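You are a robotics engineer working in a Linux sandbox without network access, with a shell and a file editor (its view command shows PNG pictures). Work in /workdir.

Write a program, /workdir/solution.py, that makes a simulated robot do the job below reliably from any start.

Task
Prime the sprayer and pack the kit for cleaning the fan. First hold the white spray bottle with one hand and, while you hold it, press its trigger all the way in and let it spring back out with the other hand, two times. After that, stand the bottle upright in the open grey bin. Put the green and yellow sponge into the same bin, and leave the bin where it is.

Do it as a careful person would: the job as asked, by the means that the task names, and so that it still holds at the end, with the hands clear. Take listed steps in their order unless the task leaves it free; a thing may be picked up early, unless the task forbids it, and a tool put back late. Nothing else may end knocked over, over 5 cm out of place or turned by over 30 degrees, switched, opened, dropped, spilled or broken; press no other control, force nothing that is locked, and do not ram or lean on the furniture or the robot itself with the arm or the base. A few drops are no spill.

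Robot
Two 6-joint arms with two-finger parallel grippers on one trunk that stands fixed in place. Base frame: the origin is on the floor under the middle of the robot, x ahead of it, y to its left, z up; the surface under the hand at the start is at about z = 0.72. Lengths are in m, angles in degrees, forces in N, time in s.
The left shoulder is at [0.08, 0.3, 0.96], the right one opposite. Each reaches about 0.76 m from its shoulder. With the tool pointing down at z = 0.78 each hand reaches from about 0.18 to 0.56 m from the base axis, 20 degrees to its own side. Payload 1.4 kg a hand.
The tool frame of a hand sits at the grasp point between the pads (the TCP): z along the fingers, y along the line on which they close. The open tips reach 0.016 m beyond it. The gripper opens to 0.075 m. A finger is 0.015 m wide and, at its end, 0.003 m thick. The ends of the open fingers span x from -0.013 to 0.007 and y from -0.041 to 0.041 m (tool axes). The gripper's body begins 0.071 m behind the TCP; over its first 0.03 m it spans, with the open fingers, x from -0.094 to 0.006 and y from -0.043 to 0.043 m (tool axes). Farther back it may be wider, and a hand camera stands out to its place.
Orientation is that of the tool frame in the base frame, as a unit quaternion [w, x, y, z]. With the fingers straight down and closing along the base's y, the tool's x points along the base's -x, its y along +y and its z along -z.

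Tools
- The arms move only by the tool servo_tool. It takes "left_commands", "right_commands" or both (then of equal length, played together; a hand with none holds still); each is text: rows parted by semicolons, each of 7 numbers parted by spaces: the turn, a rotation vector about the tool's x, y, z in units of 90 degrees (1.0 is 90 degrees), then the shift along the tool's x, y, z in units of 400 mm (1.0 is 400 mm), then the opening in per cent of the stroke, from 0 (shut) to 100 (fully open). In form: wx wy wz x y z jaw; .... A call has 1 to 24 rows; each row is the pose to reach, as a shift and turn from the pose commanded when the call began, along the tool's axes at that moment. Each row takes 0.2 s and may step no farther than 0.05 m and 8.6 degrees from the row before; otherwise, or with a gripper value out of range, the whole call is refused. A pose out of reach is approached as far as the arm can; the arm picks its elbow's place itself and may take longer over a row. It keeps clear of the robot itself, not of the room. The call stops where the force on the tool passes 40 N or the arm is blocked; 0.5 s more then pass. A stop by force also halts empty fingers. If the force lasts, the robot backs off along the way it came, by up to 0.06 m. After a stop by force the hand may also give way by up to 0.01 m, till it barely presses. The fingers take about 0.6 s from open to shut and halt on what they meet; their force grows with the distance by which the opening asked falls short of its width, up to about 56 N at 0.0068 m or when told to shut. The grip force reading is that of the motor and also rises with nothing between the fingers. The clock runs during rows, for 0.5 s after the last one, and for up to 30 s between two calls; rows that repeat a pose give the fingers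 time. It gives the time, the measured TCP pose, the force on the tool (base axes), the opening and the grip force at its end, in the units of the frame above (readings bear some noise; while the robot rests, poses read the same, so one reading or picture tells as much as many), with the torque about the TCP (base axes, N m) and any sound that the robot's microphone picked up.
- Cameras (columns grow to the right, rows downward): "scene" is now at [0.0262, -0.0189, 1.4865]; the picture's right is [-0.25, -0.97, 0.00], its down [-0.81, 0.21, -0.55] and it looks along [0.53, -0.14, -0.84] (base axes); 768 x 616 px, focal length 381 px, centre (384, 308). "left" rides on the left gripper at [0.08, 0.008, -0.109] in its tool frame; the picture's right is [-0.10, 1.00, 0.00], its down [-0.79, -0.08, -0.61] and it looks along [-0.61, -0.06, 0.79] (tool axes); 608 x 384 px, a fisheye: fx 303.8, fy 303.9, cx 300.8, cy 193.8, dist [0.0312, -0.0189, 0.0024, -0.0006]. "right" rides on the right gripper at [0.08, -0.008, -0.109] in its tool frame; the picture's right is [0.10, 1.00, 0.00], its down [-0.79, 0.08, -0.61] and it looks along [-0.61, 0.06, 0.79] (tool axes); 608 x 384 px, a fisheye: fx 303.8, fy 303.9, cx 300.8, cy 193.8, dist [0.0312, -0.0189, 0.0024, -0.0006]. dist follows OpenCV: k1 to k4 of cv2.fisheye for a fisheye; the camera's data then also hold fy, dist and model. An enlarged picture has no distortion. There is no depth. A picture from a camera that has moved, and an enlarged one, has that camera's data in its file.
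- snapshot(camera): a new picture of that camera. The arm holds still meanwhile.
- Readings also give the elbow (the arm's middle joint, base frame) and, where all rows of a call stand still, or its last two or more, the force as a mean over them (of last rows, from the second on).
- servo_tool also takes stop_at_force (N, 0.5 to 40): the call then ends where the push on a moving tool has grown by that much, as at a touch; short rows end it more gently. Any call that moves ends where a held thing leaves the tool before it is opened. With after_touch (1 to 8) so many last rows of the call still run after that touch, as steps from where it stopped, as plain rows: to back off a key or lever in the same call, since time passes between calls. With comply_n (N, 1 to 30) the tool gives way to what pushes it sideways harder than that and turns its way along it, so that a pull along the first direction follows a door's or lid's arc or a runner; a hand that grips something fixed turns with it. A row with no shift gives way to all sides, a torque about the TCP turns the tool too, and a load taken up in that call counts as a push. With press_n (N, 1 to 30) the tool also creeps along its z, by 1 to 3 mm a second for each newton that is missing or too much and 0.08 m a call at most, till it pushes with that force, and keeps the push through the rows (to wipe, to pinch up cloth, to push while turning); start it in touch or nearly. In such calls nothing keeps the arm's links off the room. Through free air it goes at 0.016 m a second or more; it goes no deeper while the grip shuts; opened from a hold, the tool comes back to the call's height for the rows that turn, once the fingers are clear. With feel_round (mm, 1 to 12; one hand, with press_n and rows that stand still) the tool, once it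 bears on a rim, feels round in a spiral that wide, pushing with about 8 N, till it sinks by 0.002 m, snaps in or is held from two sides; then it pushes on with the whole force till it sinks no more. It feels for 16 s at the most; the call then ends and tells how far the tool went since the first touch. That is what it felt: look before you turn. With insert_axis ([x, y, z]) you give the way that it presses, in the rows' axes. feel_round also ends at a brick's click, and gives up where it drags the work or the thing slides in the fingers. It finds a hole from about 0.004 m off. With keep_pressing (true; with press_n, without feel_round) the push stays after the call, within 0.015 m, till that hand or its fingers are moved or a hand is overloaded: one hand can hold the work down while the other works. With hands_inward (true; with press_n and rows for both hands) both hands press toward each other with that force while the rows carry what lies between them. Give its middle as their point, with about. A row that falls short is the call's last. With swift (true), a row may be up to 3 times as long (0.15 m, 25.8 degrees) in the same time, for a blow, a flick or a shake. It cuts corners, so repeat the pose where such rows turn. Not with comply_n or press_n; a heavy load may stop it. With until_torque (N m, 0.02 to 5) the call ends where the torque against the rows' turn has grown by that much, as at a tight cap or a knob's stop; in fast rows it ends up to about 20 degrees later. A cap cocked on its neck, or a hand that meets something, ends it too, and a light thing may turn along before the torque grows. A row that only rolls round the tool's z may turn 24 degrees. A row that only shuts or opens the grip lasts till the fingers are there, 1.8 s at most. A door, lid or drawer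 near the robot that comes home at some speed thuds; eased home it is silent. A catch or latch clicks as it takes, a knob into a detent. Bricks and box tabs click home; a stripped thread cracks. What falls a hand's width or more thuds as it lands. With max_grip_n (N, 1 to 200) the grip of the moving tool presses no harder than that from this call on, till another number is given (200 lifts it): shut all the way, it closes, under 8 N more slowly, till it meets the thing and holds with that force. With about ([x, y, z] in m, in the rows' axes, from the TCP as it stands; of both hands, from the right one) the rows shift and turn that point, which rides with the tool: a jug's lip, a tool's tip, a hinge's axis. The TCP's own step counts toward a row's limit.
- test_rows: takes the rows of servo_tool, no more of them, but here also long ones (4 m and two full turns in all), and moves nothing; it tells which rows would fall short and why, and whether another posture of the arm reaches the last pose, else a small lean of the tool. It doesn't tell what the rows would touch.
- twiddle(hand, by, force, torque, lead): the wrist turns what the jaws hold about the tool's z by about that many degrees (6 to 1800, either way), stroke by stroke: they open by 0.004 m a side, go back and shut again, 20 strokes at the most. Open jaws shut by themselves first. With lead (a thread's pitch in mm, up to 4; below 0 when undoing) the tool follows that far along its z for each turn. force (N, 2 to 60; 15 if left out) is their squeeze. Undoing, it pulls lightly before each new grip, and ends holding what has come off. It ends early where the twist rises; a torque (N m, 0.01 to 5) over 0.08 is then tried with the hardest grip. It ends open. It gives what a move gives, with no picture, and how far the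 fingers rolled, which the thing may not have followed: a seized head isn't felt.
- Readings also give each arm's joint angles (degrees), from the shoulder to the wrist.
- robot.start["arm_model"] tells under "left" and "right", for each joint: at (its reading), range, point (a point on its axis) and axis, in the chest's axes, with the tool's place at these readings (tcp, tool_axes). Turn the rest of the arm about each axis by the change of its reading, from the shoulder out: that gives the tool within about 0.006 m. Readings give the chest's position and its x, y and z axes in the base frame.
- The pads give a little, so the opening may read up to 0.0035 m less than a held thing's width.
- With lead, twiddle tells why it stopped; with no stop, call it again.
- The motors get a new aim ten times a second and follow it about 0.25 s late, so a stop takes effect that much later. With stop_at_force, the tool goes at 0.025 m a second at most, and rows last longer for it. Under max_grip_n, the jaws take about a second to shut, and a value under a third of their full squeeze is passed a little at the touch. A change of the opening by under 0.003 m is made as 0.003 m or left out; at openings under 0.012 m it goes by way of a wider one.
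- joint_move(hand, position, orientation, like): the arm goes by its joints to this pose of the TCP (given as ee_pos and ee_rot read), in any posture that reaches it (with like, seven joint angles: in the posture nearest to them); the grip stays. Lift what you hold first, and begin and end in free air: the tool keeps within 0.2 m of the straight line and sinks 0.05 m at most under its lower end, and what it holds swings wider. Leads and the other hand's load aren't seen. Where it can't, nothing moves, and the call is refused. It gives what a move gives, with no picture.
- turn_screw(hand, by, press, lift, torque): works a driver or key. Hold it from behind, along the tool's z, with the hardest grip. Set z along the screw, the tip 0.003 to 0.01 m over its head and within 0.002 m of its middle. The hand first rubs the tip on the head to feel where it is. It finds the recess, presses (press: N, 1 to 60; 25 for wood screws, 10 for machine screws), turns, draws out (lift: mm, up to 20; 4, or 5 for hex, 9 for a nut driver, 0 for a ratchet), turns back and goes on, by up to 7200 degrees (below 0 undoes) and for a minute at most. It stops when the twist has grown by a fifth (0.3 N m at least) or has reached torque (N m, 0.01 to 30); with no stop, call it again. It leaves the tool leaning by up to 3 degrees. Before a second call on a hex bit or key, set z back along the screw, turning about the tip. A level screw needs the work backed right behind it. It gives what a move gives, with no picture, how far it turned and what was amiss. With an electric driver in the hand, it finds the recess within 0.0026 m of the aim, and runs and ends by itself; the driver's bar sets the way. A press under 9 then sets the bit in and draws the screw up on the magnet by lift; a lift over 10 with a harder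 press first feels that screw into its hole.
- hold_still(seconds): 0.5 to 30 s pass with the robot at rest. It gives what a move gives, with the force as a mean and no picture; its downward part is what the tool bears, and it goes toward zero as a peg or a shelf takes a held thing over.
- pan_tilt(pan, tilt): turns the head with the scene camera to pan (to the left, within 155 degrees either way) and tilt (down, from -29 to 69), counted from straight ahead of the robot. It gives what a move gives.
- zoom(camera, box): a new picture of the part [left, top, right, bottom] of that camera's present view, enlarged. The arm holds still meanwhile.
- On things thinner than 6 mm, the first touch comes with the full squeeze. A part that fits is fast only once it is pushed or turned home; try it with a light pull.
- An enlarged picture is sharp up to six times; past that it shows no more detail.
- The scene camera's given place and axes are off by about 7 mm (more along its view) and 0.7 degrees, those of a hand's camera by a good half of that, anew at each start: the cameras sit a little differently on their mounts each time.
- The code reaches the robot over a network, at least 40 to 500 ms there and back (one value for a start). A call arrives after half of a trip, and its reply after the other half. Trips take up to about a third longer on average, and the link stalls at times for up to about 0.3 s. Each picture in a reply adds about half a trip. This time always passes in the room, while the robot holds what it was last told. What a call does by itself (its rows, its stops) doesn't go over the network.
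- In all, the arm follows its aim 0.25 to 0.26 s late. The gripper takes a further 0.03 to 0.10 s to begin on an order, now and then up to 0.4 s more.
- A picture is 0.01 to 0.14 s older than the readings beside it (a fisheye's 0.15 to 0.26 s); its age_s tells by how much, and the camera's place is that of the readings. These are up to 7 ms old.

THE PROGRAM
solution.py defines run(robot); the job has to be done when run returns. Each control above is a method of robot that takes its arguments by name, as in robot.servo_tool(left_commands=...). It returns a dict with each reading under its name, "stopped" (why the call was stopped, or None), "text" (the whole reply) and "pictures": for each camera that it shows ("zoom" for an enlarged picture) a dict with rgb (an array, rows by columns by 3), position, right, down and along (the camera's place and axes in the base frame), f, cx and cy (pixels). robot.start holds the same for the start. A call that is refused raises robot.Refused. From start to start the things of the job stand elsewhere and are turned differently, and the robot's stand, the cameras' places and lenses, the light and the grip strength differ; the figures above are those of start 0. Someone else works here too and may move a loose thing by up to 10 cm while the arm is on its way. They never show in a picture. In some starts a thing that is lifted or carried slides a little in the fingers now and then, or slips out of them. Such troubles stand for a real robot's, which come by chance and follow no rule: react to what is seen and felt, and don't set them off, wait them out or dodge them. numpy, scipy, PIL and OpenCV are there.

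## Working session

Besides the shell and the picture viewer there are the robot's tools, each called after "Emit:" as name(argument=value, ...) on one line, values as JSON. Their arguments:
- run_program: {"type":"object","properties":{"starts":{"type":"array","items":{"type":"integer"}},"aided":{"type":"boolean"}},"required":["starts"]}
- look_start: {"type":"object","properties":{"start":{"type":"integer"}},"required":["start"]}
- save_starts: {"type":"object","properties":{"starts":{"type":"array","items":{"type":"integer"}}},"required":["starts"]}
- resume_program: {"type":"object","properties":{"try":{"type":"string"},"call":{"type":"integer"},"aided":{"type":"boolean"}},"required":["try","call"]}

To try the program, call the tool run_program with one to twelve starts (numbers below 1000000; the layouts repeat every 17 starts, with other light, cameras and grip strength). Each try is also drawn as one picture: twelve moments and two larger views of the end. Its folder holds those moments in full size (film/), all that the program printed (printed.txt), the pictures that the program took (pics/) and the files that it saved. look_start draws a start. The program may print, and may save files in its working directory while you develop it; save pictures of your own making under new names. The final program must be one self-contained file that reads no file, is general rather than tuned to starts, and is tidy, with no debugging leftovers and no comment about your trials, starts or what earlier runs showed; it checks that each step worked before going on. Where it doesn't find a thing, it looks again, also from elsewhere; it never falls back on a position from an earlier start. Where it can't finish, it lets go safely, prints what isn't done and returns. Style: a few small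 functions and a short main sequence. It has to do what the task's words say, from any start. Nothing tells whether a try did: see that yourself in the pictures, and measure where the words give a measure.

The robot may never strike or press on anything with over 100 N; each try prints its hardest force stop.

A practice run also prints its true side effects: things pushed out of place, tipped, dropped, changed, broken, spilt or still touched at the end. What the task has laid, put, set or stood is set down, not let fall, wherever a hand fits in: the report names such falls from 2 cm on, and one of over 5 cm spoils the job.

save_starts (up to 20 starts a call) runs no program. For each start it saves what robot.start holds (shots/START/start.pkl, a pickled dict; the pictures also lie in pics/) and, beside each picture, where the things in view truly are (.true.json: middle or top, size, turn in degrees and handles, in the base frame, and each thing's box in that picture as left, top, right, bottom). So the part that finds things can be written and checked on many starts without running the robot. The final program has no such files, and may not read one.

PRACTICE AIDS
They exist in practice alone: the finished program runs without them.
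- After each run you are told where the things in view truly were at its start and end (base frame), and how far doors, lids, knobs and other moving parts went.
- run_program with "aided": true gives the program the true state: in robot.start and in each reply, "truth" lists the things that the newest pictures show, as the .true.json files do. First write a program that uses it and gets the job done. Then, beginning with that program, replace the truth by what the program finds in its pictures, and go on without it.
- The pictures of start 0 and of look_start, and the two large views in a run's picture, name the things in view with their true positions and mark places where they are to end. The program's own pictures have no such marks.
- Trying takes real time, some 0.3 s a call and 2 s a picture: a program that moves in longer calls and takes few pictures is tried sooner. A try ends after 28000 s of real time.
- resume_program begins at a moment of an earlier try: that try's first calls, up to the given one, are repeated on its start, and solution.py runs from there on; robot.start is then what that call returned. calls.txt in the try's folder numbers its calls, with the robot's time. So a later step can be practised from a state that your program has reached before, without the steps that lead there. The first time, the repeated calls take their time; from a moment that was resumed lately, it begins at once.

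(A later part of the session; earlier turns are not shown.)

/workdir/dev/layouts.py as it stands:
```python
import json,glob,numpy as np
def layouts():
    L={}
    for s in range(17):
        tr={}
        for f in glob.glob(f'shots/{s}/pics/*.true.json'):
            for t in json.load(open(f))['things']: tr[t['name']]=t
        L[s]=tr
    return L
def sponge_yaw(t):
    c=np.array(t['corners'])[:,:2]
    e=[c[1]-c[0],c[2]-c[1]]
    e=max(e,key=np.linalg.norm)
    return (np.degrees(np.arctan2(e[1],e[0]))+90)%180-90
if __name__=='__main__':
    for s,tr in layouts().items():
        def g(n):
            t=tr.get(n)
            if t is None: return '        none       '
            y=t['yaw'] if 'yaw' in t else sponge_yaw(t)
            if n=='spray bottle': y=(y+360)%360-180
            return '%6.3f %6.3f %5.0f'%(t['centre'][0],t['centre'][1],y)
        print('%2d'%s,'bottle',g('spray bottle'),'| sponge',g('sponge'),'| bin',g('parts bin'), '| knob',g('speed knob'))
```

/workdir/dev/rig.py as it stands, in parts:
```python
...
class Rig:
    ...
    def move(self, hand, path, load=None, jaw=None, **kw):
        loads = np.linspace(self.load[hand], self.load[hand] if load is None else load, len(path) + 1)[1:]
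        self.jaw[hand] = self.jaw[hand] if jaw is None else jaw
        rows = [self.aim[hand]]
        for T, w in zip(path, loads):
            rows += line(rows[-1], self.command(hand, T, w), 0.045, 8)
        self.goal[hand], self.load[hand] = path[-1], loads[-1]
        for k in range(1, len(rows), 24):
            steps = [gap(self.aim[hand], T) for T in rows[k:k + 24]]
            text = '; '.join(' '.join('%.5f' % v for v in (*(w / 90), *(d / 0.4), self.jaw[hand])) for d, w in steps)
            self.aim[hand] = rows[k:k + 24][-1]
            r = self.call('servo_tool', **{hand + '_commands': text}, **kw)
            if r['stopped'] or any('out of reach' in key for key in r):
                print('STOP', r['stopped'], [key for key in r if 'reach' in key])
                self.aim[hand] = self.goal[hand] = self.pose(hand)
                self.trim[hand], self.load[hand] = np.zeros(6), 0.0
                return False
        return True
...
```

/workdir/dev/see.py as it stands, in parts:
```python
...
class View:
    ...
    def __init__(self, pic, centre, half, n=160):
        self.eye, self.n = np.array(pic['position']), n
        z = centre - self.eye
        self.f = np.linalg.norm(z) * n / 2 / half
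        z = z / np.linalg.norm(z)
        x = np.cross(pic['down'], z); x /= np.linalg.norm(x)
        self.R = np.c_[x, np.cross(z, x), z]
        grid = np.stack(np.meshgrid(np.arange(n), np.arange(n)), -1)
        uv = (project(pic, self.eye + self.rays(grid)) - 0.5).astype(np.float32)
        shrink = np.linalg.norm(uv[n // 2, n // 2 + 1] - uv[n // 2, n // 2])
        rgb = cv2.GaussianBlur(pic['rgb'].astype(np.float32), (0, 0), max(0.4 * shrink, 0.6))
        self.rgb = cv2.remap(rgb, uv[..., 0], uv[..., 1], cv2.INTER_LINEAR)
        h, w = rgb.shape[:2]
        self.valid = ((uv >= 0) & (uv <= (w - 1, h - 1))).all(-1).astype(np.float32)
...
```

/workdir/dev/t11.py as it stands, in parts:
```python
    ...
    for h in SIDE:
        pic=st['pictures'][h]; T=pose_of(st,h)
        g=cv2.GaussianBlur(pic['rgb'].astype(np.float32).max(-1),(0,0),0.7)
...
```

View /workdir/tmp/a.png

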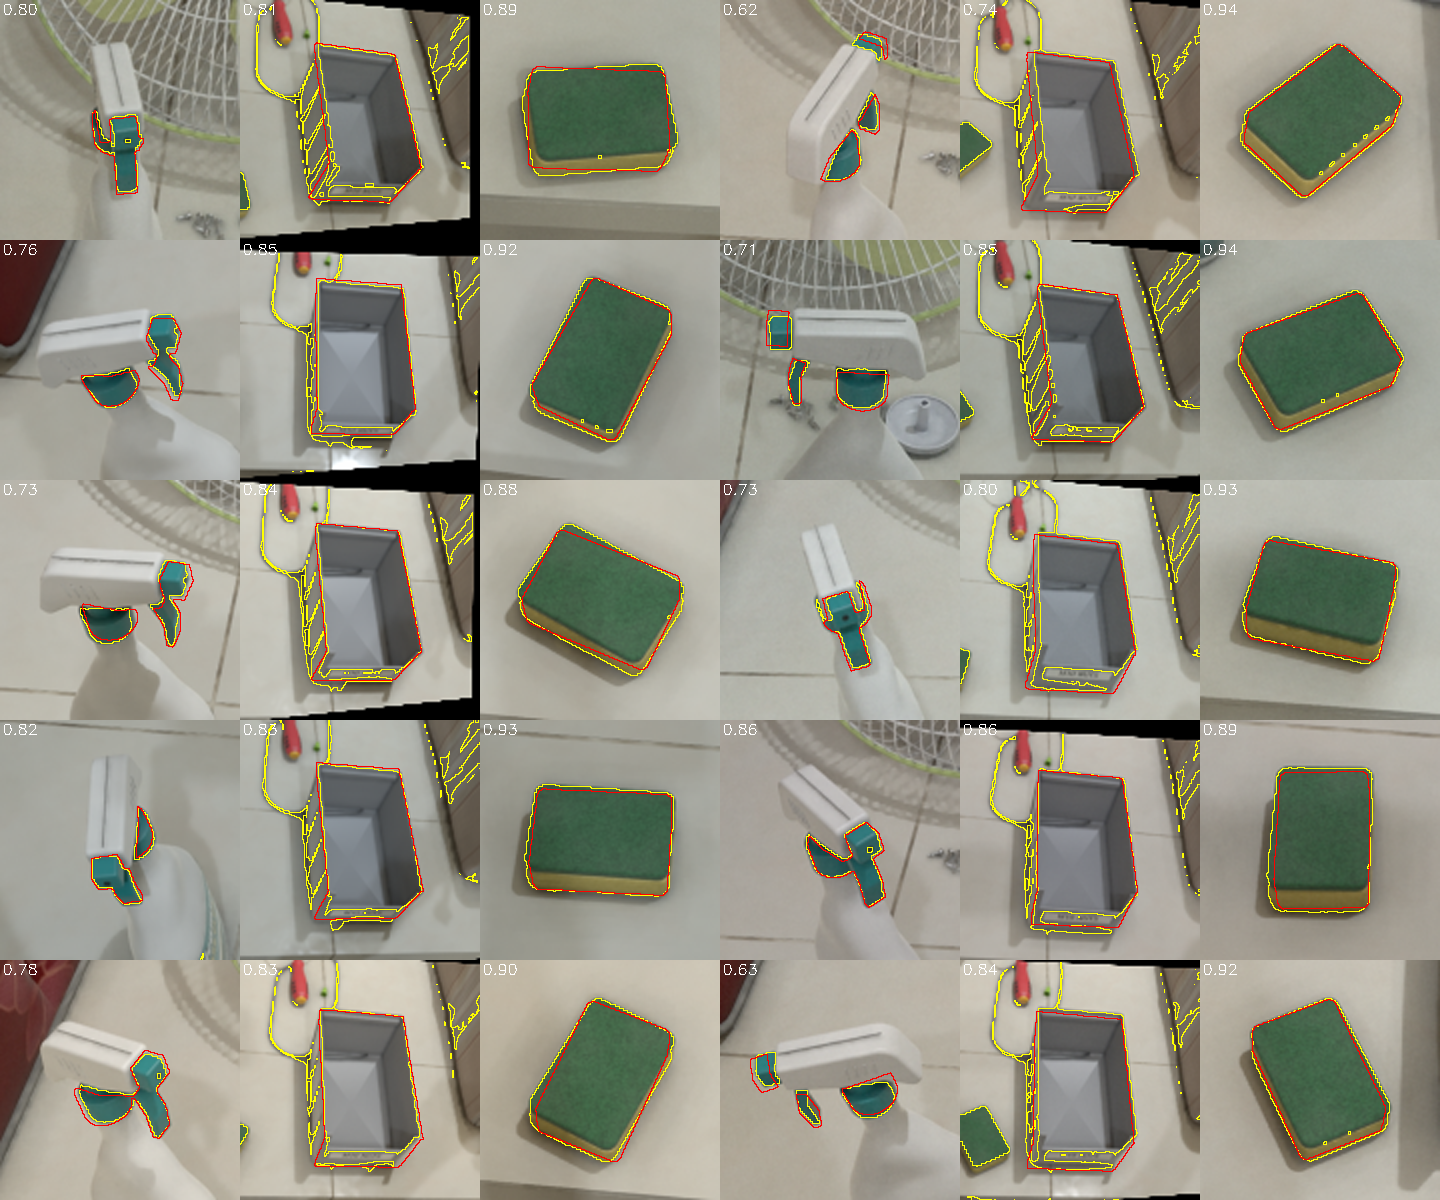

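```bash
mkdir -p /workdir/src; cd /workdir; cat > src/a_geo.py <<'E'
"""Prime the spray bottle with two hands, stand it in the grey bin and add the sponge."""
from collections import namedtuple
from itertools import product

import cv2
import numpy as np
from scipy.spatial.transform import Rotation

SIDE = {'left': 1, 'right': -1}
TABLE = 0.72


class Trouble(Exception):
    """A step did not work."""


# ------------------------------------------------------------------ geometry

def frame(position, R=np.eye(3)):
    T = np.eye(4)
    T[:3, :3], T[:3, 3] = R, position
    return T


def rot(axis, degrees):
    c, s = np.cos(np.radians(degrees)), np.sin(np.radians(degrees))
    i, j = {'x': (1, 2), 'y': (2, 0), 'z': (0, 1)}[axis]
    R = np.eye(3)
    R[i, i], R[j, j], R[j, i], R[i, j] = c, c, s, -s
    return R


def turn(vector):
    return Rotation.from_rotvec(vector, degrees=True).as_matrix()


def tool_rot(heading, pitch):
    """The tool points along heading and pitch degrees down; it closes sideways, its camera below."""
    return rot('z', heading) @ rot('y', 90 + pitch)


def point(T, p):
    return np.asarray(p) @ T[:3, :3].T + T[:3, 3]


def shifted(T, shift):
    return frame(T[:3, 3] + shift, T[:3, :3])


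def raised(T, height):
    return shifted(T, [0, 0, height])


def backed(T, distance):
    return T @ frame([0, 0, -distance])


def wrap(degrees):
    return (degrees + 180) % 360 - 180


def yaw(T):
    return np.degrees(np.arctan2(T[1, 0], T[0, 0]))


def ramp(value, zero, one):
    return np.clip((value - zero) / (one - zero), 0, 1)


def gap(A, B):
    """Shift and turn from pose A to pose B, in A's axes."""
    D = np.linalg.inv(A) @ B
    return D[:3, 3], Rotation.from_matrix(D[:3, :3]).as_rotvec(degrees=True)


def steps(A, B, length, angle):
    shift, twist = gap(A, B)
    return max(np.linalg.norm(shift) / length, np.linalg.norm(twist) / angle)


def between(A, B, part):
    shift, twist = gap(A, B)
    return A @ frame(shift * part, turn(twist * part))


def line(A, B, length=0.03, angle=6.0):
    n = int(steps(A, B, length, angle)) + 1
    return [between(A, B, k / n) for k in range(1, n + 1)]


def smooth(corners, pace):
    """Poses along a chain of corners, starting and ending slowly."""
    marks = np.cumsum([0] + [steps(A, B, pace, 250 * pace) + 1e-6 for A, B in zip(corners, corners[1:])])
    time = np.linspace(0, 1, int(marks[-1]) + 4)[1:]
    parts = np.interp(marks[-1] * (time - 0.1 * np.sin(2 * np.pi * time)), marks, range(len(marks)))
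    legs = np.minimum(parts.astype(int), len(corners) - 2)
    return [between(corners[k], corners[k + 1], part - k) for k, part in zip(legs, parts)]


# ------------------------------------------------------------------ the arms

UPPER, FORE, FORE_UP, WRIST, HAND, OFFSET = 0.264, 0.245, 0.06, 0.074, 0.1663, 0.044
LOWEST = np.array([-120, -88, 22, -88, -88, -118])
HIGHEST = np.array([120, 118, 175, 88, 88, 118])
STIFFNESS = np.array([80, 70, 80, 10.5, 10.5, 10.5])  # N m per radian


def first_joint(hand):
    return np.array([0.06, 0.3 * SIDE[hand], 0.96])


def joints(hand, q):
    """A point on each joint's axis, the axes, and the tool's pose."""
    A = rot('z', q[0])
    shoulder = first_joint(hand) + A @ [0.02, 0, 0]
    elbow = shoulder + A @ rot('y', q[1]) @ [0, 0, UPPER]
    wrist = elbow + A @ rot('y', q[1] + q[2] - 90) @ [FORE, 0, FORE_UP]
    B = A @ rot('y', q[1] + q[2] + q[3] - 90)
    knuckle = wrist + B @ [WRIST, 0, 0]
    R = B @ rot('z', q[4]) @ rot('y', 90) @ rot('z', q[5])
    points = np.array([first_joint(hand), shoulder, elbow, wrist, knuckle, knuckle])
    axes = np.array([A[:, 2], A[:, 1], A[:, 1], A[:, 1], B[:, 2], R[:, 2]])
    return points, axes, frame(knuckle + R @ [OFFSET, 0, HAND], R)


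def fk(hand, q):
    return joints(hand, q)[2]


def ik(hand, T):
    """Joint angles for a tool pose; beyond the reach the arm comes out stretched."""
    x, y, z = point(T, [-OFFSET, 0, -HAND]) - first_joint(hand)
    swing = np.degrees(np.arctan2(y, x))
    M = rot('z', -swing) @ T[:3, :3]
    bend = np.degrees(np.arcsin(np.clip(M[1, 2], -1, 1)))
    pitch = np.arctan2(-M[2, 2], M[0, 2])
    N = (rot('y', np.degrees(pitch)) @ rot('z', bend) @ rot('y', 90)).T @ M
    out, up = np.hypot(x, y) - 0.02 - WRIST * np.cos(pitch), z + WRIST * np.sin(pitch)
    fore = np.hypot(FORE, FORE_UP)
    fold = np.arccos(np.clip((out ** 2 + up ** 2 - UPPER ** 2 - fore ** 2) / (2 * UPPER * fore), -1, 1))
    lean = np.degrees(np.arctan2(out, up) - np.arctan2(fore * np.sin(fold), UPPER + fore * np.cos(fold)))
    elbow = np.degrees(fold + np.arctan2(FORE_UP, FORE))
    roll = np.degrees(np.arctan2(N[1, 0], N[0, 0]))
    return np.array([swing, lean, elbow, wrap(np.degrees(pitch) + 90 - lean - elbow), bend, roll])


def slack(q):
    """Degrees left to each joint's nearer limit."""
    return np.minimum(q - LOWEST, HIGHEST - q)


def sag(hand, q, load):
    """By how much the soft joints must be commanded ahead to bear a weight at the tool."""
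    points, axes, T = joints(hand, q)
    return np.degrees(load * np.cross(axes, T[:3, 3] - points)[:, 2] / STIFFNESS)


def strain(hand, T, load=0.0):
    """Cost of a pose: its sag in metres, more near a joint's limit, infinite beyond it."""
    q = ik(hand, T)
    led = q + sag(hand, q, load)
    least = min(slack(q).min(), slack(led).min())
    if least < 3:
        return np.inf
    return np.linalg.norm((fk(hand, led) - T)[:3, 3]) + 0.02 * ramp(least, 20, 3)


def home(hand):
    return frame([0.24, 0.48 * SIDE[hand], 1.10], tool_rot(45 * SIDE[hand], 30))


def way_home(hand, T):
    """Straight up, levelling the hand as far as the reach demands, then round to the arm's own side."""
    path = [T]
    swing = rot('z', ik(hand, T)[0])
    while T[2, 3] < 1.095:
        T = raised(T, 0.02)
        for attempt in range(30):
            if slack(ik(hand, T))[1:4].min() > 8:
                break
            T = shifted(frame(T[:3, 3], turn(-2 * swing[:, 1]) @ T[:3, :3]), -0.001 * attempt * swing[:, 0])
        path += line(path[-1], T)
    first, last = ik(hand, T), ik(hand, home(hand))
    fine = [fk(hand, first + (last - first) * part) for part in np.linspace(0, 1, 200)]
    for pose in fine:
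        if steps(path[-1], pose, 0.032, 6.5) > 1:
            path.append(pose)
    return path + [home(hand)]
E
cat > src/b_see.py <<'E'


# ------------------------------------------------------------------ shapes and colours
# A shape is a list of convex solids (corners in m, share of the thing's colour) or a plane that parts two shapes.

Split = namedtuple('Split', 'axis at low high')
Thing = namedtuple('Thing', 'name shape colour white centre radius yaws size weight')


def box(xs, ys, zs):
    return np.array(list(product(xs, ys, zs))) / 1000


def slab(profile, half_width):
    return np.array([(x, y, z) for x, z in profile for y in (-half_width, half_width)]) / 1000


def drum(radius, low, high):
    around = np.linspace(0, 2 * np.pi, 24, endpoint=False)
    return np.array([(radius * np.cos(a), radius * np.sin(a), z) for a in around for z in (low, high)]) / 1000


def back_to_front(shape, eye):
    if not isinstance(shape, Split):
        return shape
    far, near = (shape.low, shape.high) if eye[shape.axis] > shape.at / 1000 else (shape.high, shape.low)
    return back_to_front(far, eye) + back_to_front(near, eye)


def sprayer_shape(pull=0.0):
    """The bottle's top, with x toward the nozzle and the trigger pulled by so many degrees."""
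    pivot = np.array([0.038, 0, 0.248])
    blade = [(33, 246), (39.5, 246), (47, 217), (40, 217)], [(40, 217), (47, 217), (43.5, 197), (38.5, 197)]
    trigger = [((slab(part, 6.5) - pivot) @ rot('y', pull).T + pivot, 1) for part in blade]
    column = Split(2, 204, [(drum(14, 190, 204), 0)], [(drum(16.5, 204, 223), 1), (drum(11, 223, 236), 1)])
    head = [(slab([(-20, 236), (15, 236), (46, 247), (46, 270), (-20, 270)], 13.5), 0)]
    tail = [(slab([(-40, 228), (-36, 225), (-20, 236), (-20, 270), (-29, 263)], 13.5), 0)]
    nozzle = [(box((46, 60), (-8, 8), (249.5, 264.5)), 1)]
    return Split(0, -20, tail, Split(2, 240, Split(0, 18, column, trigger), Split(0, 46, head, nozzle)))


def sponge_shape():
    return [(np.vstack([box((-46, 46), (-28, 28), (0, 32)), box((-43, 43), (-31, 31), (0, 32))]), 1)]


def bin_shape():
    walls, opening = box((-115, 115), (-73, 73), (0, 126)), box((-117, 117), (-74, 74), (126,))
    return [(walls, 0.5), (opening, 1), (box((-115,), (-73, 73), (15, 126)), 1)]


def finger_shape():
    sections = [((-4, 7), 3, 16), ((-35, 7), 12, -20), ((-63, 7), 26, -52)]
    return [(np.vstack([box(xs, (side * 37.5, side * (37.5 + thick)), (z,)) for xs, thick, z in sections[k:k + 2]]), 1)
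            for side in (1, -1) for k in (0, 1)]


def teal(r, g, b):
    return ramp(1 - 2 * (r + 0.03) / (g + b + 0.06), 0.12, 0.28) * ramp((b + 0.01) / (g + 0.01), 0.78, 0.87)


def green_or_yellow(r, g, b):
    green = ramp((g - r) / (g + 0.05), 0.08, 0.2) * ramp((g - b) / (g + 0.05), 0.06, 0.14)
    return np.maximum(green, ramp((g - b) / (g + 0.05), 0.2, 0.34) * ramp(g / (r + 0.01), 0.65, 0.75))


def grey(r, g, b):
    bluish = ramp((b - r) / (b + r + 0.05), 0.015, 0.045) * ramp(g, 0.95, 0.85)
    return np.maximum(bluish, ramp(g, 0.5, 0.4) * ramp(b / (r + 0.01), 0.75, 0.85))


def black(r, g, b):
    return ramp(g, 0.7, 0.5) * ramp(r / (g + 0.02), 1.7, 1.3)


BOTTLE = Thing('bottle', sprayer_shape(), teal, 85, np.array([0.015, 0, 0.23]), 0.075, range(0, 360, 15),
               np.array([0.11, 0.058, 0.27]), 8.0)
SPONGE = Thing('sponge', sponge_shape(), green_or_yellow, 60, np.array([0, 0, 0.015]), 0.08, range(0, 180, 15),
               np.array([0.09, 0.06, 0.032]), 0.0)
BIN = Thing('bin', bin_shape(), grey, 55, np.array([0, 0, 0.08]), 0.2, range(-80, 91, 10),
            np.array([0.235, 0.15, 0.128]), None)
FINGERS = Thing('fingers', finger_shape(), black, 50, np.array([0.035, 0, 0.016]), 0.06, None, None, None)


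# ------------------------------------------------------------------ vision

def project(picture, points):
    x, y, z = (np.dot(points - np.array(picture['position']), picture[axis]) for axis in ('right', 'down', 'along'))
    scale = 1 / np.maximum(z, 1e-3)
    if picture.get('model') == 'fisheye':
        off = np.hypot(x, y) + 1e-12
        angle = np.arctan2(off, z)
        scale = angle * np.polyval([*picture['dist'][::-1], 1], angle ** 2) / off
    return np.stack([picture['cx'] + picture['f'] * scale * x,
                     picture['cy'] + picture.get('fy', picture['f']) * scale * y], -1)


class View:
    """A square, undistorted cut of a picture, centred on a point."""

    def __init__(self, picture, centre, radius, n):
        self.eye, self.n = np.array(picture['position']), n
        distance = np.linalg.norm(centre - self.eye)
        self.f = distance * n / 2 / radius
        along = (centre - self.eye) / distance
        right = np.cross(picture['down'], along)
        right /= np.linalg.norm(right)
        self.R = np.c_[right, np.cross(along, right), along]
        grid = np.stack(np.meshgrid(range(n), range(n)), -1)
        source = (project(picture, self.eye + self.rays(grid)) - 0.5).astype(np.float32)
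        shrink = np.linalg.norm(source[n // 2, n // 2 + 1] - source[n // 2, n // 2])
        rgb = cv2.GaussianBlur(picture['rgb'].astype(np.float32), (0, 0), np.clip(0.4 * shrink, 0.6, 4))
        self.rgb = cv2.remap(rgb, source, None, cv2.INTER_LINEAR)
        self.valid = ((source >= 0) & (source <= np.array(rgb.shape[1::-1]) - 1)).all(-1).astype(np.float32)

    def rays(self, pixels):
        xy = (np.asarray(pixels) - (self.n - 1) / 2) / self.f
        return np.concatenate([xy, np.ones_like(xy[..., :1])], -1) @ self.R.T

    def at_height(self, pixel, z):
        ray = self.rays(pixel)
        return self.eye + ray * (z - self.eye[2]) / min(ray[2], -0.05)

    def mask(self, thing):
        """Where the thing's colour shows, judged against the brightest part of the cut."""
        pixels = self.rgb[self.valid > 0]
        if len(pixels) == 0:
            return self.valid
        level = pixels.min(1)
        white = np.median(pixels[level >= np.percentile(level, thing.white)], 0) + 1
        return (thing.colour(*np.moveaxis(self.rgb / white, -1, 0)) * self.valid).astype(np.float32)

    def draw(self, shape, T, outline=False):
        fine = np.zeros((3 * self.n, 3 * self.n), np.uint8)
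        for corners, share in back_to_front(shape, point(np.linalg.inv(T), self.eye)):
            p = (point(T, corners) - self.eye) @ self.R
            pixels = 3 * (self.f * p[:, :2] / np.maximum(p[:, 2:], 0.01) + self.n / 2) - 0.5
            hull = cv2.convexHull(np.round(16 * pixels).astype(np.int32))
            cv2.fillConvexPoly(fine, hull, 255 if outline else int(255 * share), shift=4)
        return cv2.resize(fine, (self.n, self.n), interpolation=cv2.INTER_AREA).astype(np.float32) / 255


def blur(image, width):
    return cv2.GaussianBlur(image, (0, 0), width)


def descend(misfit, spread, step):
    """Gauss-Newton on a difference picture, coarse to fine; spread is how far each number may be off."""
    x, free = np.zeros(len(spread)), np.flatnonzero(spread)
    for width in (5, 2.5, 1):
        def residual(v):
            return np.r_[blur(misfit(v), width).ravel(), 0.5 * v[free] / spread[free]]
        now = residual(x)
        for _ in range(5):
            slopes = np.stack([(residual(x + d) - residual(x - d)) / (2 * d.sum()) for d in np.diag(step)[free]], 1)
            move = np.zeros_like(x)
            move[free] = -np.linalg.solve(slopes.T @ slopes, slopes.T @ now)
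            then, trial = min(((residual(x + k * move), x + k * move) for k in (0.4, 1, 2)), key=lambda t: t[0] @ t[0])
            gain = 1 - (then @ then) / (now @ now + 1e-9)
            if gain > 0:
                now, x = then, trial
            if gain < 0.01:
                break
    return x


def match(picture, thing, poses, level):
    """The best of some poses with one centre, slid over the picture (on its level, or across the view)."""
    centre = point(poses[0], thing.centre)
    view = View(picture, centre, 1.7 * thing.radius, 102)
    seen, found = blur(view.mask(thing), 1), []
    for T in poses:
        drawn = blur(view.draw(thing.shape, T), 1)[21:-21, 21:-21]
        miss, _, corner, _ = cv2.minMaxLoc(cv2.matchTemplate(seen, drawn, cv2.TM_SQDIFF))
        pixel = np.add(corner, 29.5)
        across = view.eye + view.rays(pixel) * np.linalg.norm(centre - view.eye)
        place = view.at_height(pixel, centre[2]) if level else across
        found.append((miss / ((drawn ** 2).sum() + 1), shifted(T, place - centre)))
    return min(found, key=lambda f: f[0])


ON_TABLE = np.array([0.03, 0.03, 0, 0, 0, 15])
FROM_HAND = np.array([0.03, 0.03, 0.03, 1.5, 1.5, 3])


def fit(picture, thing, T, spread):
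    """The pose near T at which the shape covers its colour best, and the overlap from 0 to 1."""
    view = View(picture, point(T, thing.centre), thing.radius, 120)
    seen = view.mask(thing)

    def nudged(x):
        return T @ frame(thing.centre + x[:3], turn(x[3:])) @ frame(-thing.centre)

    step = np.r_[[thing.radius / 80] * 3, 1.5, 1.5, 1.5]
    best = nudged(descend(lambda x: view.draw(thing.shape, nudged(x)) * view.valid - seen, spread, step))
    drawn = view.draw(thing.shape, best)
    near = cv2.dilate(view.draw(thing.shape, best, outline=True), np.ones((9, 9))) * view.valid
    overlap = (np.minimum(drawn, seen) * near).sum() / ((np.maximum(drawn, seen) * near).sum() + 10)
    SHOWN.append((view, drawn, seen, overlap))  #DEV
    return best, overlap


def search(picture, thing):
    """Likely poses of the thing on the table before the robot, best first."""
    z = TABLE + thing.centre[2]
    wide = View(picture, np.array([0.48, 0.03, z]), 0.6, 400)
    _, _, stats, middles = cv2.connectedComponentsWithStats((wide.mask(thing) > 0.5).astype(np.uint8))
    found = []
    for k in 1 + np.argsort(-stats[1:, cv2.CC_STAT_AREA])[:25]:
        p = wide.at_height(middles[k], z)
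        if p[0] > 0.12 and np.hypot(*p[:2]) < 0.9 and stats[k, cv2.CC_STAT_AREA] > (30 * thing.radius) ** 2:
            poses = [frame(p, rot('z', a)) @ frame(-thing.centre) for a in thing.yaws]
            found.append(match(picture, thing, poses, level=True))
    return [T for miss, T in sorted(found, key=lambda f: f[0])[:3] if miss < 0.7]
E
cat > src/c_rig.py <<'E'


# ------------------------------------------------------------------ moving and looking

class Rig:
    """The robot, with what each hand is asked for (goal) and what its motors are told (aim)."""

    def __init__(self, robot):
        self.robot, self.state = robot, robot.start
        self.goal = {hand: self.pose(hand) for hand in SIDE}
        self.aim = dict(self.goal)
        self.trim = {hand: np.zeros(6) for hand in SIDE}
        self.load = {hand: 0.0 for hand in SIDE}
        self.jaw = {hand: 100 for hand in SIDE}
        self.mount = {hand: np.zeros(3) for hand in SIDE}
        self.places = {}

    def pose(self, hand):
        w, x, y, z = self.state[hand + '_ee_rot']
        return frame(self.state[hand + '_ee_pos'], Rotation.from_quat([x, y, z, w]).as_matrix())

    def width(self, hand):
        return self.state[hand + '_width']

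    def command(self, hand, T, load):
        q = ik(hand, T)
        return fk(hand, q + sag(hand, q, load) + self.trim[hand])

    def move(self, hand, path, loads=None, **options):
        """Follow a path of poses while bearing the loads; False if the robot stopped on the way."""
        loads = [self.load[hand]] * len(path) if loads is None else loads
        rows = [self.aim[hand]]
        for T, load in zip(path, loads):
            rows += line(rows[-1], self.command(hand, T, load), 0.046, 8)
        self.goal[hand], self.load[hand] = path[-1], loads[-1]
        for k in range(1, len(rows), 24):
            gaps = [gap(self.aim[hand], T) for T in rows[k:k + 24]]
            text = '; '.join(' '.join(f'{v:.5f}' for v in (*(w / 90), *(d / 0.4), self.jaw[hand])) for d, w in gaps)
            self.state = self.robot.servo_tool(**{hand + '_commands': text}, **options)
            self.aim[hand] = rows[k:k + 24][-1]
            record(self, hand)  #DEV
            if self.state['stopped'] or any('out of reach' in key for key in self.state):
                note('STOP', hand, self.state['stopped'], [key for key in self.state if 'reach' in key])  #DEV
                self.goal[hand] = self.aim[hand] = self.pose(hand)
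                self.trim[hand], self.load[hand] = np.zeros(6), 0.0
                return False
        return True

    def glide(self, hand, *corners, pace=0.018):
        return self.move(hand, smooth([self.goal[hand], *corners], pace))

    def settle(self, hand, within=0.003):
        """Work off what friction and sag have left between the goal and the reading."""
        for _ in range(3):
            if steps(self.goal[hand], self.pose(hand), within, 2) < 1:
                break
            self.trim[hand] = self.trim[hand] + 0.9 * (ik(hand, self.goal[hand]) - ik(hand, self.pose(hand)))
            if not self.move(hand, [self.goal[hand]] * 2):
                return False
        return True

    def grip(self, hand, jaw, force=200):
        self.jaw[hand] = jaw
        return self.move(hand, [self.goal[hand]] * (4 if force == 200 else 7), max_grip_n=force)

    def come(self, hand, T):
        """From home to a pose, arriving from above."""
        return self.move(hand, way_home(hand, T)[::-1])

    def leave(self, hand, back=0.0):
        """Draw back along the fingers and go home."""
        for _ in range(3):
            start = backed(self.goal[hand], back)
            self.trim[hand] = np.zeros(6)
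            if self.move(hand, line(self.goal[hand], start, 0.018) + way_home(hand, start)[1:]):
                return
            back = 0.02
        raise Trouble(f'the {hand} hand is caught')

    def look_ahead(self, pan, tilt):
        self.state = self.robot.pan_tilt(pan=pan, tilt=tilt)

    def picture(self, camera):
        reply = self.robot.snapshot(camera=camera)
        truth(self, reply)  #DEV
        picture = dict(reply['pictures'][camera])
        if camera in SIDE:
            picture['position'] = picture['position'] + self.pose(camera)[:3, :3] @ self.mount[camera]
        return picture

    def close_up(self, picture, thing, T):
        centre = point(T, thing.centre)
        u, v = project(picture, centre)
        half = max(52, 1.3 * thing.radius * picture['f'] / np.dot(centre - picture['position'], picture['along']))
        rows, columns = picture['rgb'].shape[:2]
        u, v = np.clip(u, half, columns - half), np.clip(v, half, rows - half)
        cut = np.clip([u - half, v - half, u + half, v + half], 0, [columns, rows, columns, rows])
        return self.robot.zoom(camera='scene', box=[int(edge) for edge in cut])['pictures']['zoom']


HEAD_VIEWS = [(5, 56), (-22, 52), (30, 52), (5, 42)]


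def locate(rig, thing):
    """Find the thing with the head's camera, turning the head if it does not show."""
    for pan, tilt in HEAD_VIEWS:
        if np.abs(np.subtract(rig.state['head pan, tilt'], (pan, tilt))).max() > 2:
            rig.look_ahead(pan, tilt)
        picture = rig.picture('scene')
        for guess in search(picture, thing):
            T, overlap = fit(rig.close_up(picture, thing, guess), thing, guess, ON_TABLE)
            note('locate', thing.name, T[:2, 3], '%.0f' % yaw(T), '%.2f' % overlap)  #DEV
            if overlap > (0.5 if thing is BOTTLE else 0.65):
                rig.places[thing.name] = T
                return T
    raise Trouble(f'the {thing.name} is not to be seen standing on the table')


def sight(rig, hand, thing, T):
    """The thing's pose as the hand's camera sees it, or None if it is not near T."""
    picture = rig.picture(hand)
    seen, overlap = fit(picture, thing, match(picture, thing, [T], level=False)[1], FROM_HAND)
    note('sight', hand, thing.name, ((point(seen, thing.centre) - point(T, thing.centre)) * 1000).round(), gap(T, seen)[1].round(1), '%.2f' % overlap)  #DEV
    return seen if overlap > 0.55 else None


def align_camera(rig, hand):
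    """Learn from the open fingertips how far the hand's camera sits off its given place."""
    T, picture = rig.pose(hand), rig.picture(hand)
    seen, overlap = fit(picture, FINGERS, T, np.array([0.004, 0.004, 0.004, 0, 0, 0]))
    note('mount', hand, (gap(T, seen)[0] * 1000).round(1), '%.2f' % overlap)  #DEV
    if overlap > 0.8:
        rig.mount[hand] = rig.mount[hand] - gap(T, seen)[0]
E
cat > src/d_plan.py <<'E'


# ------------------------------------------------------------------ planning

HAND_BALLS = np.array([  # x, y, z and radius in the tool's frame
    *((x, side * y, z, r) for side in (1, -1) for x, y, z, r in
      [(0, 0.039, 0.008, 0.008), (-0.015, 0.044, -0.025, 0.018), (-0.02, 0.042, -0.05, 0.022), (-0.06, 0.042, -0.05, 0.022)]),
    (-0.044, 0, -0.085, 0.055), (-0.044, 0, -0.13, 0.045), (0.04, 0, -0.115, 0.012), (0.085, 0, -0.12, 0.02)])
GRIP_HEIGHT = 0.253
STRAIN_LIMIT = 0.08


def distance(thing, T, points):
    """From points to the box round a thing."""
    beyond = np.abs(point(np.linalg.inv(T), points) - [0, 0, thing.size[2] / 2]) - thing.size / 2
    return np.linalg.norm(np.maximum(beyond, 0), axis=-1)


def others(rig, thing):
    return [(t, rig.places[t.name]) for t in (BIN, BOTTLE, SPONGE) if t is not thing and t.name in rig.places]


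def hand_room(hand, T, obstacles):
    """The least distance of the hand and forearm from the obstacles."""
    elbow, wrist, knuckle = joints(hand, ik(hand, T))[0][2:5]
    centres = np.vstack([point(T, HAND_BALLS[:, :3]), knuckle, np.linspace(wrist, elbow, 4)])
    radii = np.r_[HAND_BALLS[:, 3], [0.045] * 5]
    return min((distance(thing, place, centres) - radii).min() for thing, place in obstacles)


def foot_room(thing, T, obstacles):
    """The least distance of the thing's foot from the obstacles."""
    rim = np.array(list(product((-0.5, -0.25, 0, 0.25, 0.5), (-0.5, 0, 0.5), (0.02,)))) * thing.size
    return min(distance(other, place, point(T, rim)).min() for other, place in obstacles)


def grips(thing, final):
    """Tool poses in the thing's frame: across the bottle's head or the sponge's width, from either end."""
    if thing is BOTTLE:
        return [frame([0, 0, GRIP_HEIGHT], tool_rot(end, pitch)) for end in (0, 180) for pitch in (30, 35, 40, 45)]
    offset, pitches = (0.012, (54, 62, 70)) if final else (0, (55, 65, 75, 85))
    return [frame([0, 0, 0.019], rot('z', end)) @ frame([-offset, 0, 0], tool_rot(0, pitch))
            for end in (0, 180) for pitch in pitches]


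def effort(rig, hand, thing, T):
    """Cost of taking up or setting down the thing with the tool at T."""
    cost = max(strain(hand, raised(T, 0.04), thing.weight), strain(hand, T), strain(hand, backed(T, 0.09)))
    if cost == np.inf:
        return cost
    room = min(hand_room(hand, pose, others(rig, thing)) for pose in (T, backed(T, 0.045), backed(T, 0.09)))
    return cost + 0.03 * ramp(room, 0.04, 0.012) if room > 0.012 else np.inf


def pinch_pose(T):
    """Where the left hand has the trigger and the collar between its fingers, coming from its own side."""
    side = np.sign(point(np.linalg.inv(T), first_joint('left'))[1])
    return T @ frame([0.0155, 0.008 * side, 0.209], tool_rot(-90 * side, 0))


def way_in(rig, grip):
    """Tool poses for the held bottle: high beside the bin, over its middle, and standing at its far end."""
    heading = rot('z', 0 if grip[0, 2] > 0 else 180)
    route = []
    for x, y, z in [(-0.04, 0.135, 0.16), (-0.04, -0.008, 0.16), (0.03, -0.012, 0.025)]:
        route.append(rig.places['bin'] @ frame([x, y, z], heading) @ grip)
    for k, _ in product((0, 1), range(10)):
        if strain('right', route[k], BOTTLE.weight) > STRAIN_LIMIT:
            route[k] = shifted(route[k], [-0.01, 0, 0])
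    return route


def final_grip(rig, thing, T):
    """The right hand's best grip for the rest of the job, with its cost."""
    options = []
    for grip in grips(thing, final=True):
        cost = effort(rig, 'right', thing, T @ grip)
        if thing is BOTTLE and cost < np.inf:
            pinch = raised(pinch_pose(T), 0.025)
            cost = max(cost, rig.packing_cost(grip), strain('left', pinch), strain('left', backed(pinch, 0.12)))
        options.append((cost, grip))
    return min(options, key=lambda option: option[0])


def free_spots(rig, thing):
    """Poses on the table beside the bin where the thing has room and the right hand could take it."""
    spots = []
    for x, y in product(np.arange(-0.11, 0.06, 0.04), np.arange(0.15, 0.46, 0.025)):
        p = point(rig.places['bin'], [x, y, 0])
        for heading in (-15, 0, 15, 30, 45, 75, 90):
            T = frame(p, rot('z', heading))
            room = foot_room(thing, T, others(rig, thing))
            if room > 0.02 and np.linalg.norm((p - first_joint('right'))[:2]) < 0.66:
                cost = final_grip(rig, thing, T)[0] + 0.03 * ramp(room, 0.05, 0.02)
                if cost < np.inf:
                    spots.append((cost, T))
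    return spots


def plan_relay(rig, thing, T):
    """Hand, grip, twist and spot for bringing the thing into the right hand's reach.

    With a twist the jaws close askew on the bottle's head and so turn it into line with the hand.
    """
    spots, plans = free_spots(rig, thing), []
    for hand, grip in product(SIDE, grips(thing, final=False)):
        twists = (0, 12, -12, 24, -24, 34, -34) if thing is BOTTLE else (0,)
        first, twist = min((effort(rig, hand, thing, T @ frame([0, 0, 0], rot('z', a)) @ grip) + abs(a) / 1500, a)
                           for a in twists)
        if first == np.inf:
            continue
        for (later, spot), flip in product(spots, (0, 180)):
            spot = spot @ frame([0, 0, 0], rot('z', flip))
            second = effort(rig, hand, thing, spot @ grip)
            plans.append((first ** 3 + second ** 3 + later ** 3, hand, grip, twist, spot))
    plans = [plan for plan in plans if plan[0] < np.inf]
    if not plans:
        raise Trouble(f'no hand can take the {thing.name} where it is')
    return min(plans, key=lambda plan: plan[0])[1:]
E
sed -i "s/rig.packing_cost(grip)/*(strain('right', pose, BOTTLE.weight) for pose in way_in(rig, grip))/" src/d_plan.py
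cat > src/z_dev.py <<'E'

import pickle, time
np.set_printoptions(precision=3, suppress=True, linewidth=170)
SHOWN, LOG, TRUTH, NOTES = [], [], {}, []
def note(*a):
    NOTES.append(' '.join(str(x) for x in ('%5.1f' % (LOG[-1]['time_s'] if LOG else 0),) + a))
def record(rig, hand):
    LOG.append(dict({k: v for k, v in rig.state.items() if k not in ('pictures', 'text')}, hand=hand, aim=rig.aim[hand], goal=rig.goal[hand], load=rig.load[hand], trim=rig.trim[hand]))
def truth(rig, reply):
    TRUTH.clear(); TRUTH.update({t['name']: t for t in reply.get('truth', [])})
def show(rig, hand, tag):
    g, p = rig.goal[hand], rig.pose(hand)
    note(tag, hand, p[:3, 3], 'err', ((p - g)[:3, 3] * 1000).round(0), 'lead %.0f' % (1000 * np.linalg.norm((rig.aim[hand] - p)[:3, 3])), 'F', rig.state[hand + '_wrist_force'], 'w', rig.state[hand + '_width'], rig.state[hand + '_grasp_force'])
def tell(name='spray bottle'):
    t = TRUTH.get(name)
    if t: note('      truth', name, t['centre'], t.get('foot_top_z'), 'tilt', t.get('tilt'), 'yaw', t.get('yaw'), 'trig', TRUTH.get('spray bottle trigger', {}).get('now'))
def overlay(view, drawn, seen, score):
    im = cv2.resize(np.clip(255 * (view.rgb / 255) ** 0.7, 0, 255).astype(np.uint8), (240, 240), interpolation=cv2.INTER_CUBIC)
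    for m, c in ((seen, (255, 255, 0)), (drawn, (255, 0, 0))):
        m = (cv2.resize(m, (240, 240)) > 0.55).astype(np.uint8)
        im[(m - cv2.erode(m, np.ones((3, 3)))) > 0] = c
    cv2.putText(im, '%.2f' % score, (2, 14), 0, 0.5, (255, 255, 255), 1)
    return im
def sheet(items, name, cols=6):
    ims = [overlay(*s) for s in items]
    ims += [ims[0] * 0] * (-len(ims) % cols)
    cv2.imwrite(name, np.vstack([np.hstack(ims[k:k + cols]) for k in range(0, len(ims), cols)])[..., ::-1])
_run = run
def run(robot):
    try:
        _run(robot)
    finally:
        open('notes.txt', 'w').write('\n'.join(NOTES) + '\n')
        pickle.dump(LOG, open('log.pkl', 'wb'))
        if SHOWN: sheet(SHOWN, 'fits.png')
E
cat > dev/t13.py <<'E'
import sys; sys.path.insert(0,'dev')
src=''.join(open('src/'+f).read() for f in ('a_geo.py','b_see.py','c_rig.py','d_plan.py'))+'\ndef run(r): pass\n'+open('src/z_dev.py').read()
exec(src)
import layouts
class R: pass
for s,tr in layouts.layouts().items():
    rig=R(); t=tr['spray bottle']; Rz=rot('z',t['yaw']+180)
    B=frame(np.r_[t['centre'][:2],.72]-Rz@[.0055,0,0],Rz)
    S=frame(np.r_[tr['sponge']['centre'][:2],.72],rot('z',layouts.sponge_yaw(tr['sponge'])))
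    N=frame(np.r_[tr['parts bin']['centre'][:2],.72])
    rig.places=dict(bottle=B,sponge=S,bin=N)
    t0=time.time()
    out='%2d direct %.3f'%(s,final_grip(rig,BOTTLE,B)[0])
    try:
        hand,grip,twist,spot=plan_relay(rig,BOTTLE,B)
        pitch=lambda g: np.degrees(np.arcsin(-g[2,2]))
        c,g2=final_grip(rig,BOTTLE,spot)
        out+=' %s p%.0f tw%3d first %.3f | spot %s %4.0f second %.3f later %.3f p%.0f room %.3f pack %s'%(hand,pitch(grip),twist,effort(rig,hand,BOTTLE,B@frame([0,0,0],rot('z',twist))@grip),(spot-N)[:2,3],yaw(spot),effort(rig,hand,BOTTLE,spot@grip),c,pitch(g2),foot_room(BOTTLE,spot,others(rig,BOTTLE)),np.array([strain('right',p,8) for p in way_in(rig,g2)]))
    except Trouble as e: out+=str(e)
    rig.places['bottle']=N@frame([0.03,-0.012,0])
    out+=' | sponge %.3f'%final_grip(rig,SPONGE,S)[0]
    print(out,'%.0fs'%(time.time()-t0),flush=True)
E
python3 dev/t13.py
```

```text
 0 direct inf left p35 tw  0 first 0.073 | spot [-0.11   0.425]   90 second 0.041 later 0.066 p45 room 0.094 pack [0.052 0.053 0.066] | sponge inf 6s
 1 direct inf left p45 tw  0 first 0.064 | spot [-0.11   0.375]  -90 second 0.038 later 0.066 p45 room 0.097 pack [0.052 0.053 0.066] | sponge 0.000 4s
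 2 direct inf left p45 tw 34 first 0.029 | spot [0.05 0.2 ]  -90 second 0.040 later 0.052 p45 room 0.059 pack [0.051 0.038 0.051] | sponge 0.000 3s
 3 direct inf left p30 tw 12 first 0.071 | spot [-0.11   0.425]   90 second 0.042 later 0.066 p45 room 0.089 pack [0.052 0.053 0.066] | sponge 0.000 5s
 4 direct inf left p45 tw 24 first 0.036 | spot [-0.11   0.175]    0 second 0.043 later 0.057 p45 room 0.057 pack [0.043 0.045 0.057] | sponge 0.000 6s
 5 direct inf left p45 tw  0 first 0.059 | spot [-0.11   0.375] -135 second 0.039 later 0.096 p30 room 0.047 pack [0.072 0.074 0.086] | sponge inf 1s
 6 direct inf left p45 tw  0 first 0.039 | spot [-0.11   0.225]   75 second 0.038 later 0.057 p45 room 0.050 pack [0.043 0.045 0.057] | sponge 0.000 5s
 7 direct inf left p45 tw  0 first 0.047 | spot [-0.11  0.15] -165 second 0.045 later 0.066 p45 room 0.040 pack [0.061 0.052 0.066] | sponge inf 1s
 8 direct inf left p40 tw  0 first 0.041 | spot [0.05 0.2 ]   90 second 0.051 later 0.061 p40 room 0.065 pack [0.046 0.049 0.061] | sponge 0.000 4s
 9 direct inf left p40 tw 12 first 0.029 | spot [0.05  0.175]   90 second 0.048 later 0.064 p35 room 0.045 pack [0.049 0.052 0.064] | sponge inf 3s
10 direct inf left p45 tw  0 first 0.045 | spot [-0.11  0.3 ] -150 second 0.038 later 0.067 p45 room 0.050 pack [0.06  0.052 0.066] | sponge 0.017 1s
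11 direct inf left p45 tw  0 first 0.053 | spot [-0.11  0.35]   30 second 0.033 later 0.062 p45 room 0.062 pack [0.047 0.049 0.061] | sponge 0.000 3s
12 direct inf left p45 tw 24 first 0.041 | spot [-0.11  0.35] -150 second 0.033 later inf p30 room 0.062 pack [0.06  0.065 0.075] | sponge inf 5s
13 direct inf left p45 tw  0 first 0.039 | spot [-0.11   0.325]   15 second 0.034 later 0.057 p45 room 0.065 pack [0.043 0.045 0.057] | sponge 0.021 8s
14 direct 0.071 left p45 tw-12 first 0.040 | spot [-0.03  0.35]   90 second 0.034 later 0.057 p45 room 0.101 pack [0.043 0.045 0.057] | sponge inf 8s
15 direct inf left p45 tw  0 first 0.052 | spot [-0.03  0.35]   90 second 0.034 later 0.057 p45 room 0.059 pack [0.043 0.045 0.057] | sponge 0.000 5s
16 direct 0.088 left p45 tw-12 first 0.046 | spot [-0.11   0.175]    0 second 0.045 later 0.057 p45 room 0.063 pack [0.043 0.045 0.057] | sponge 0.000 5s
```

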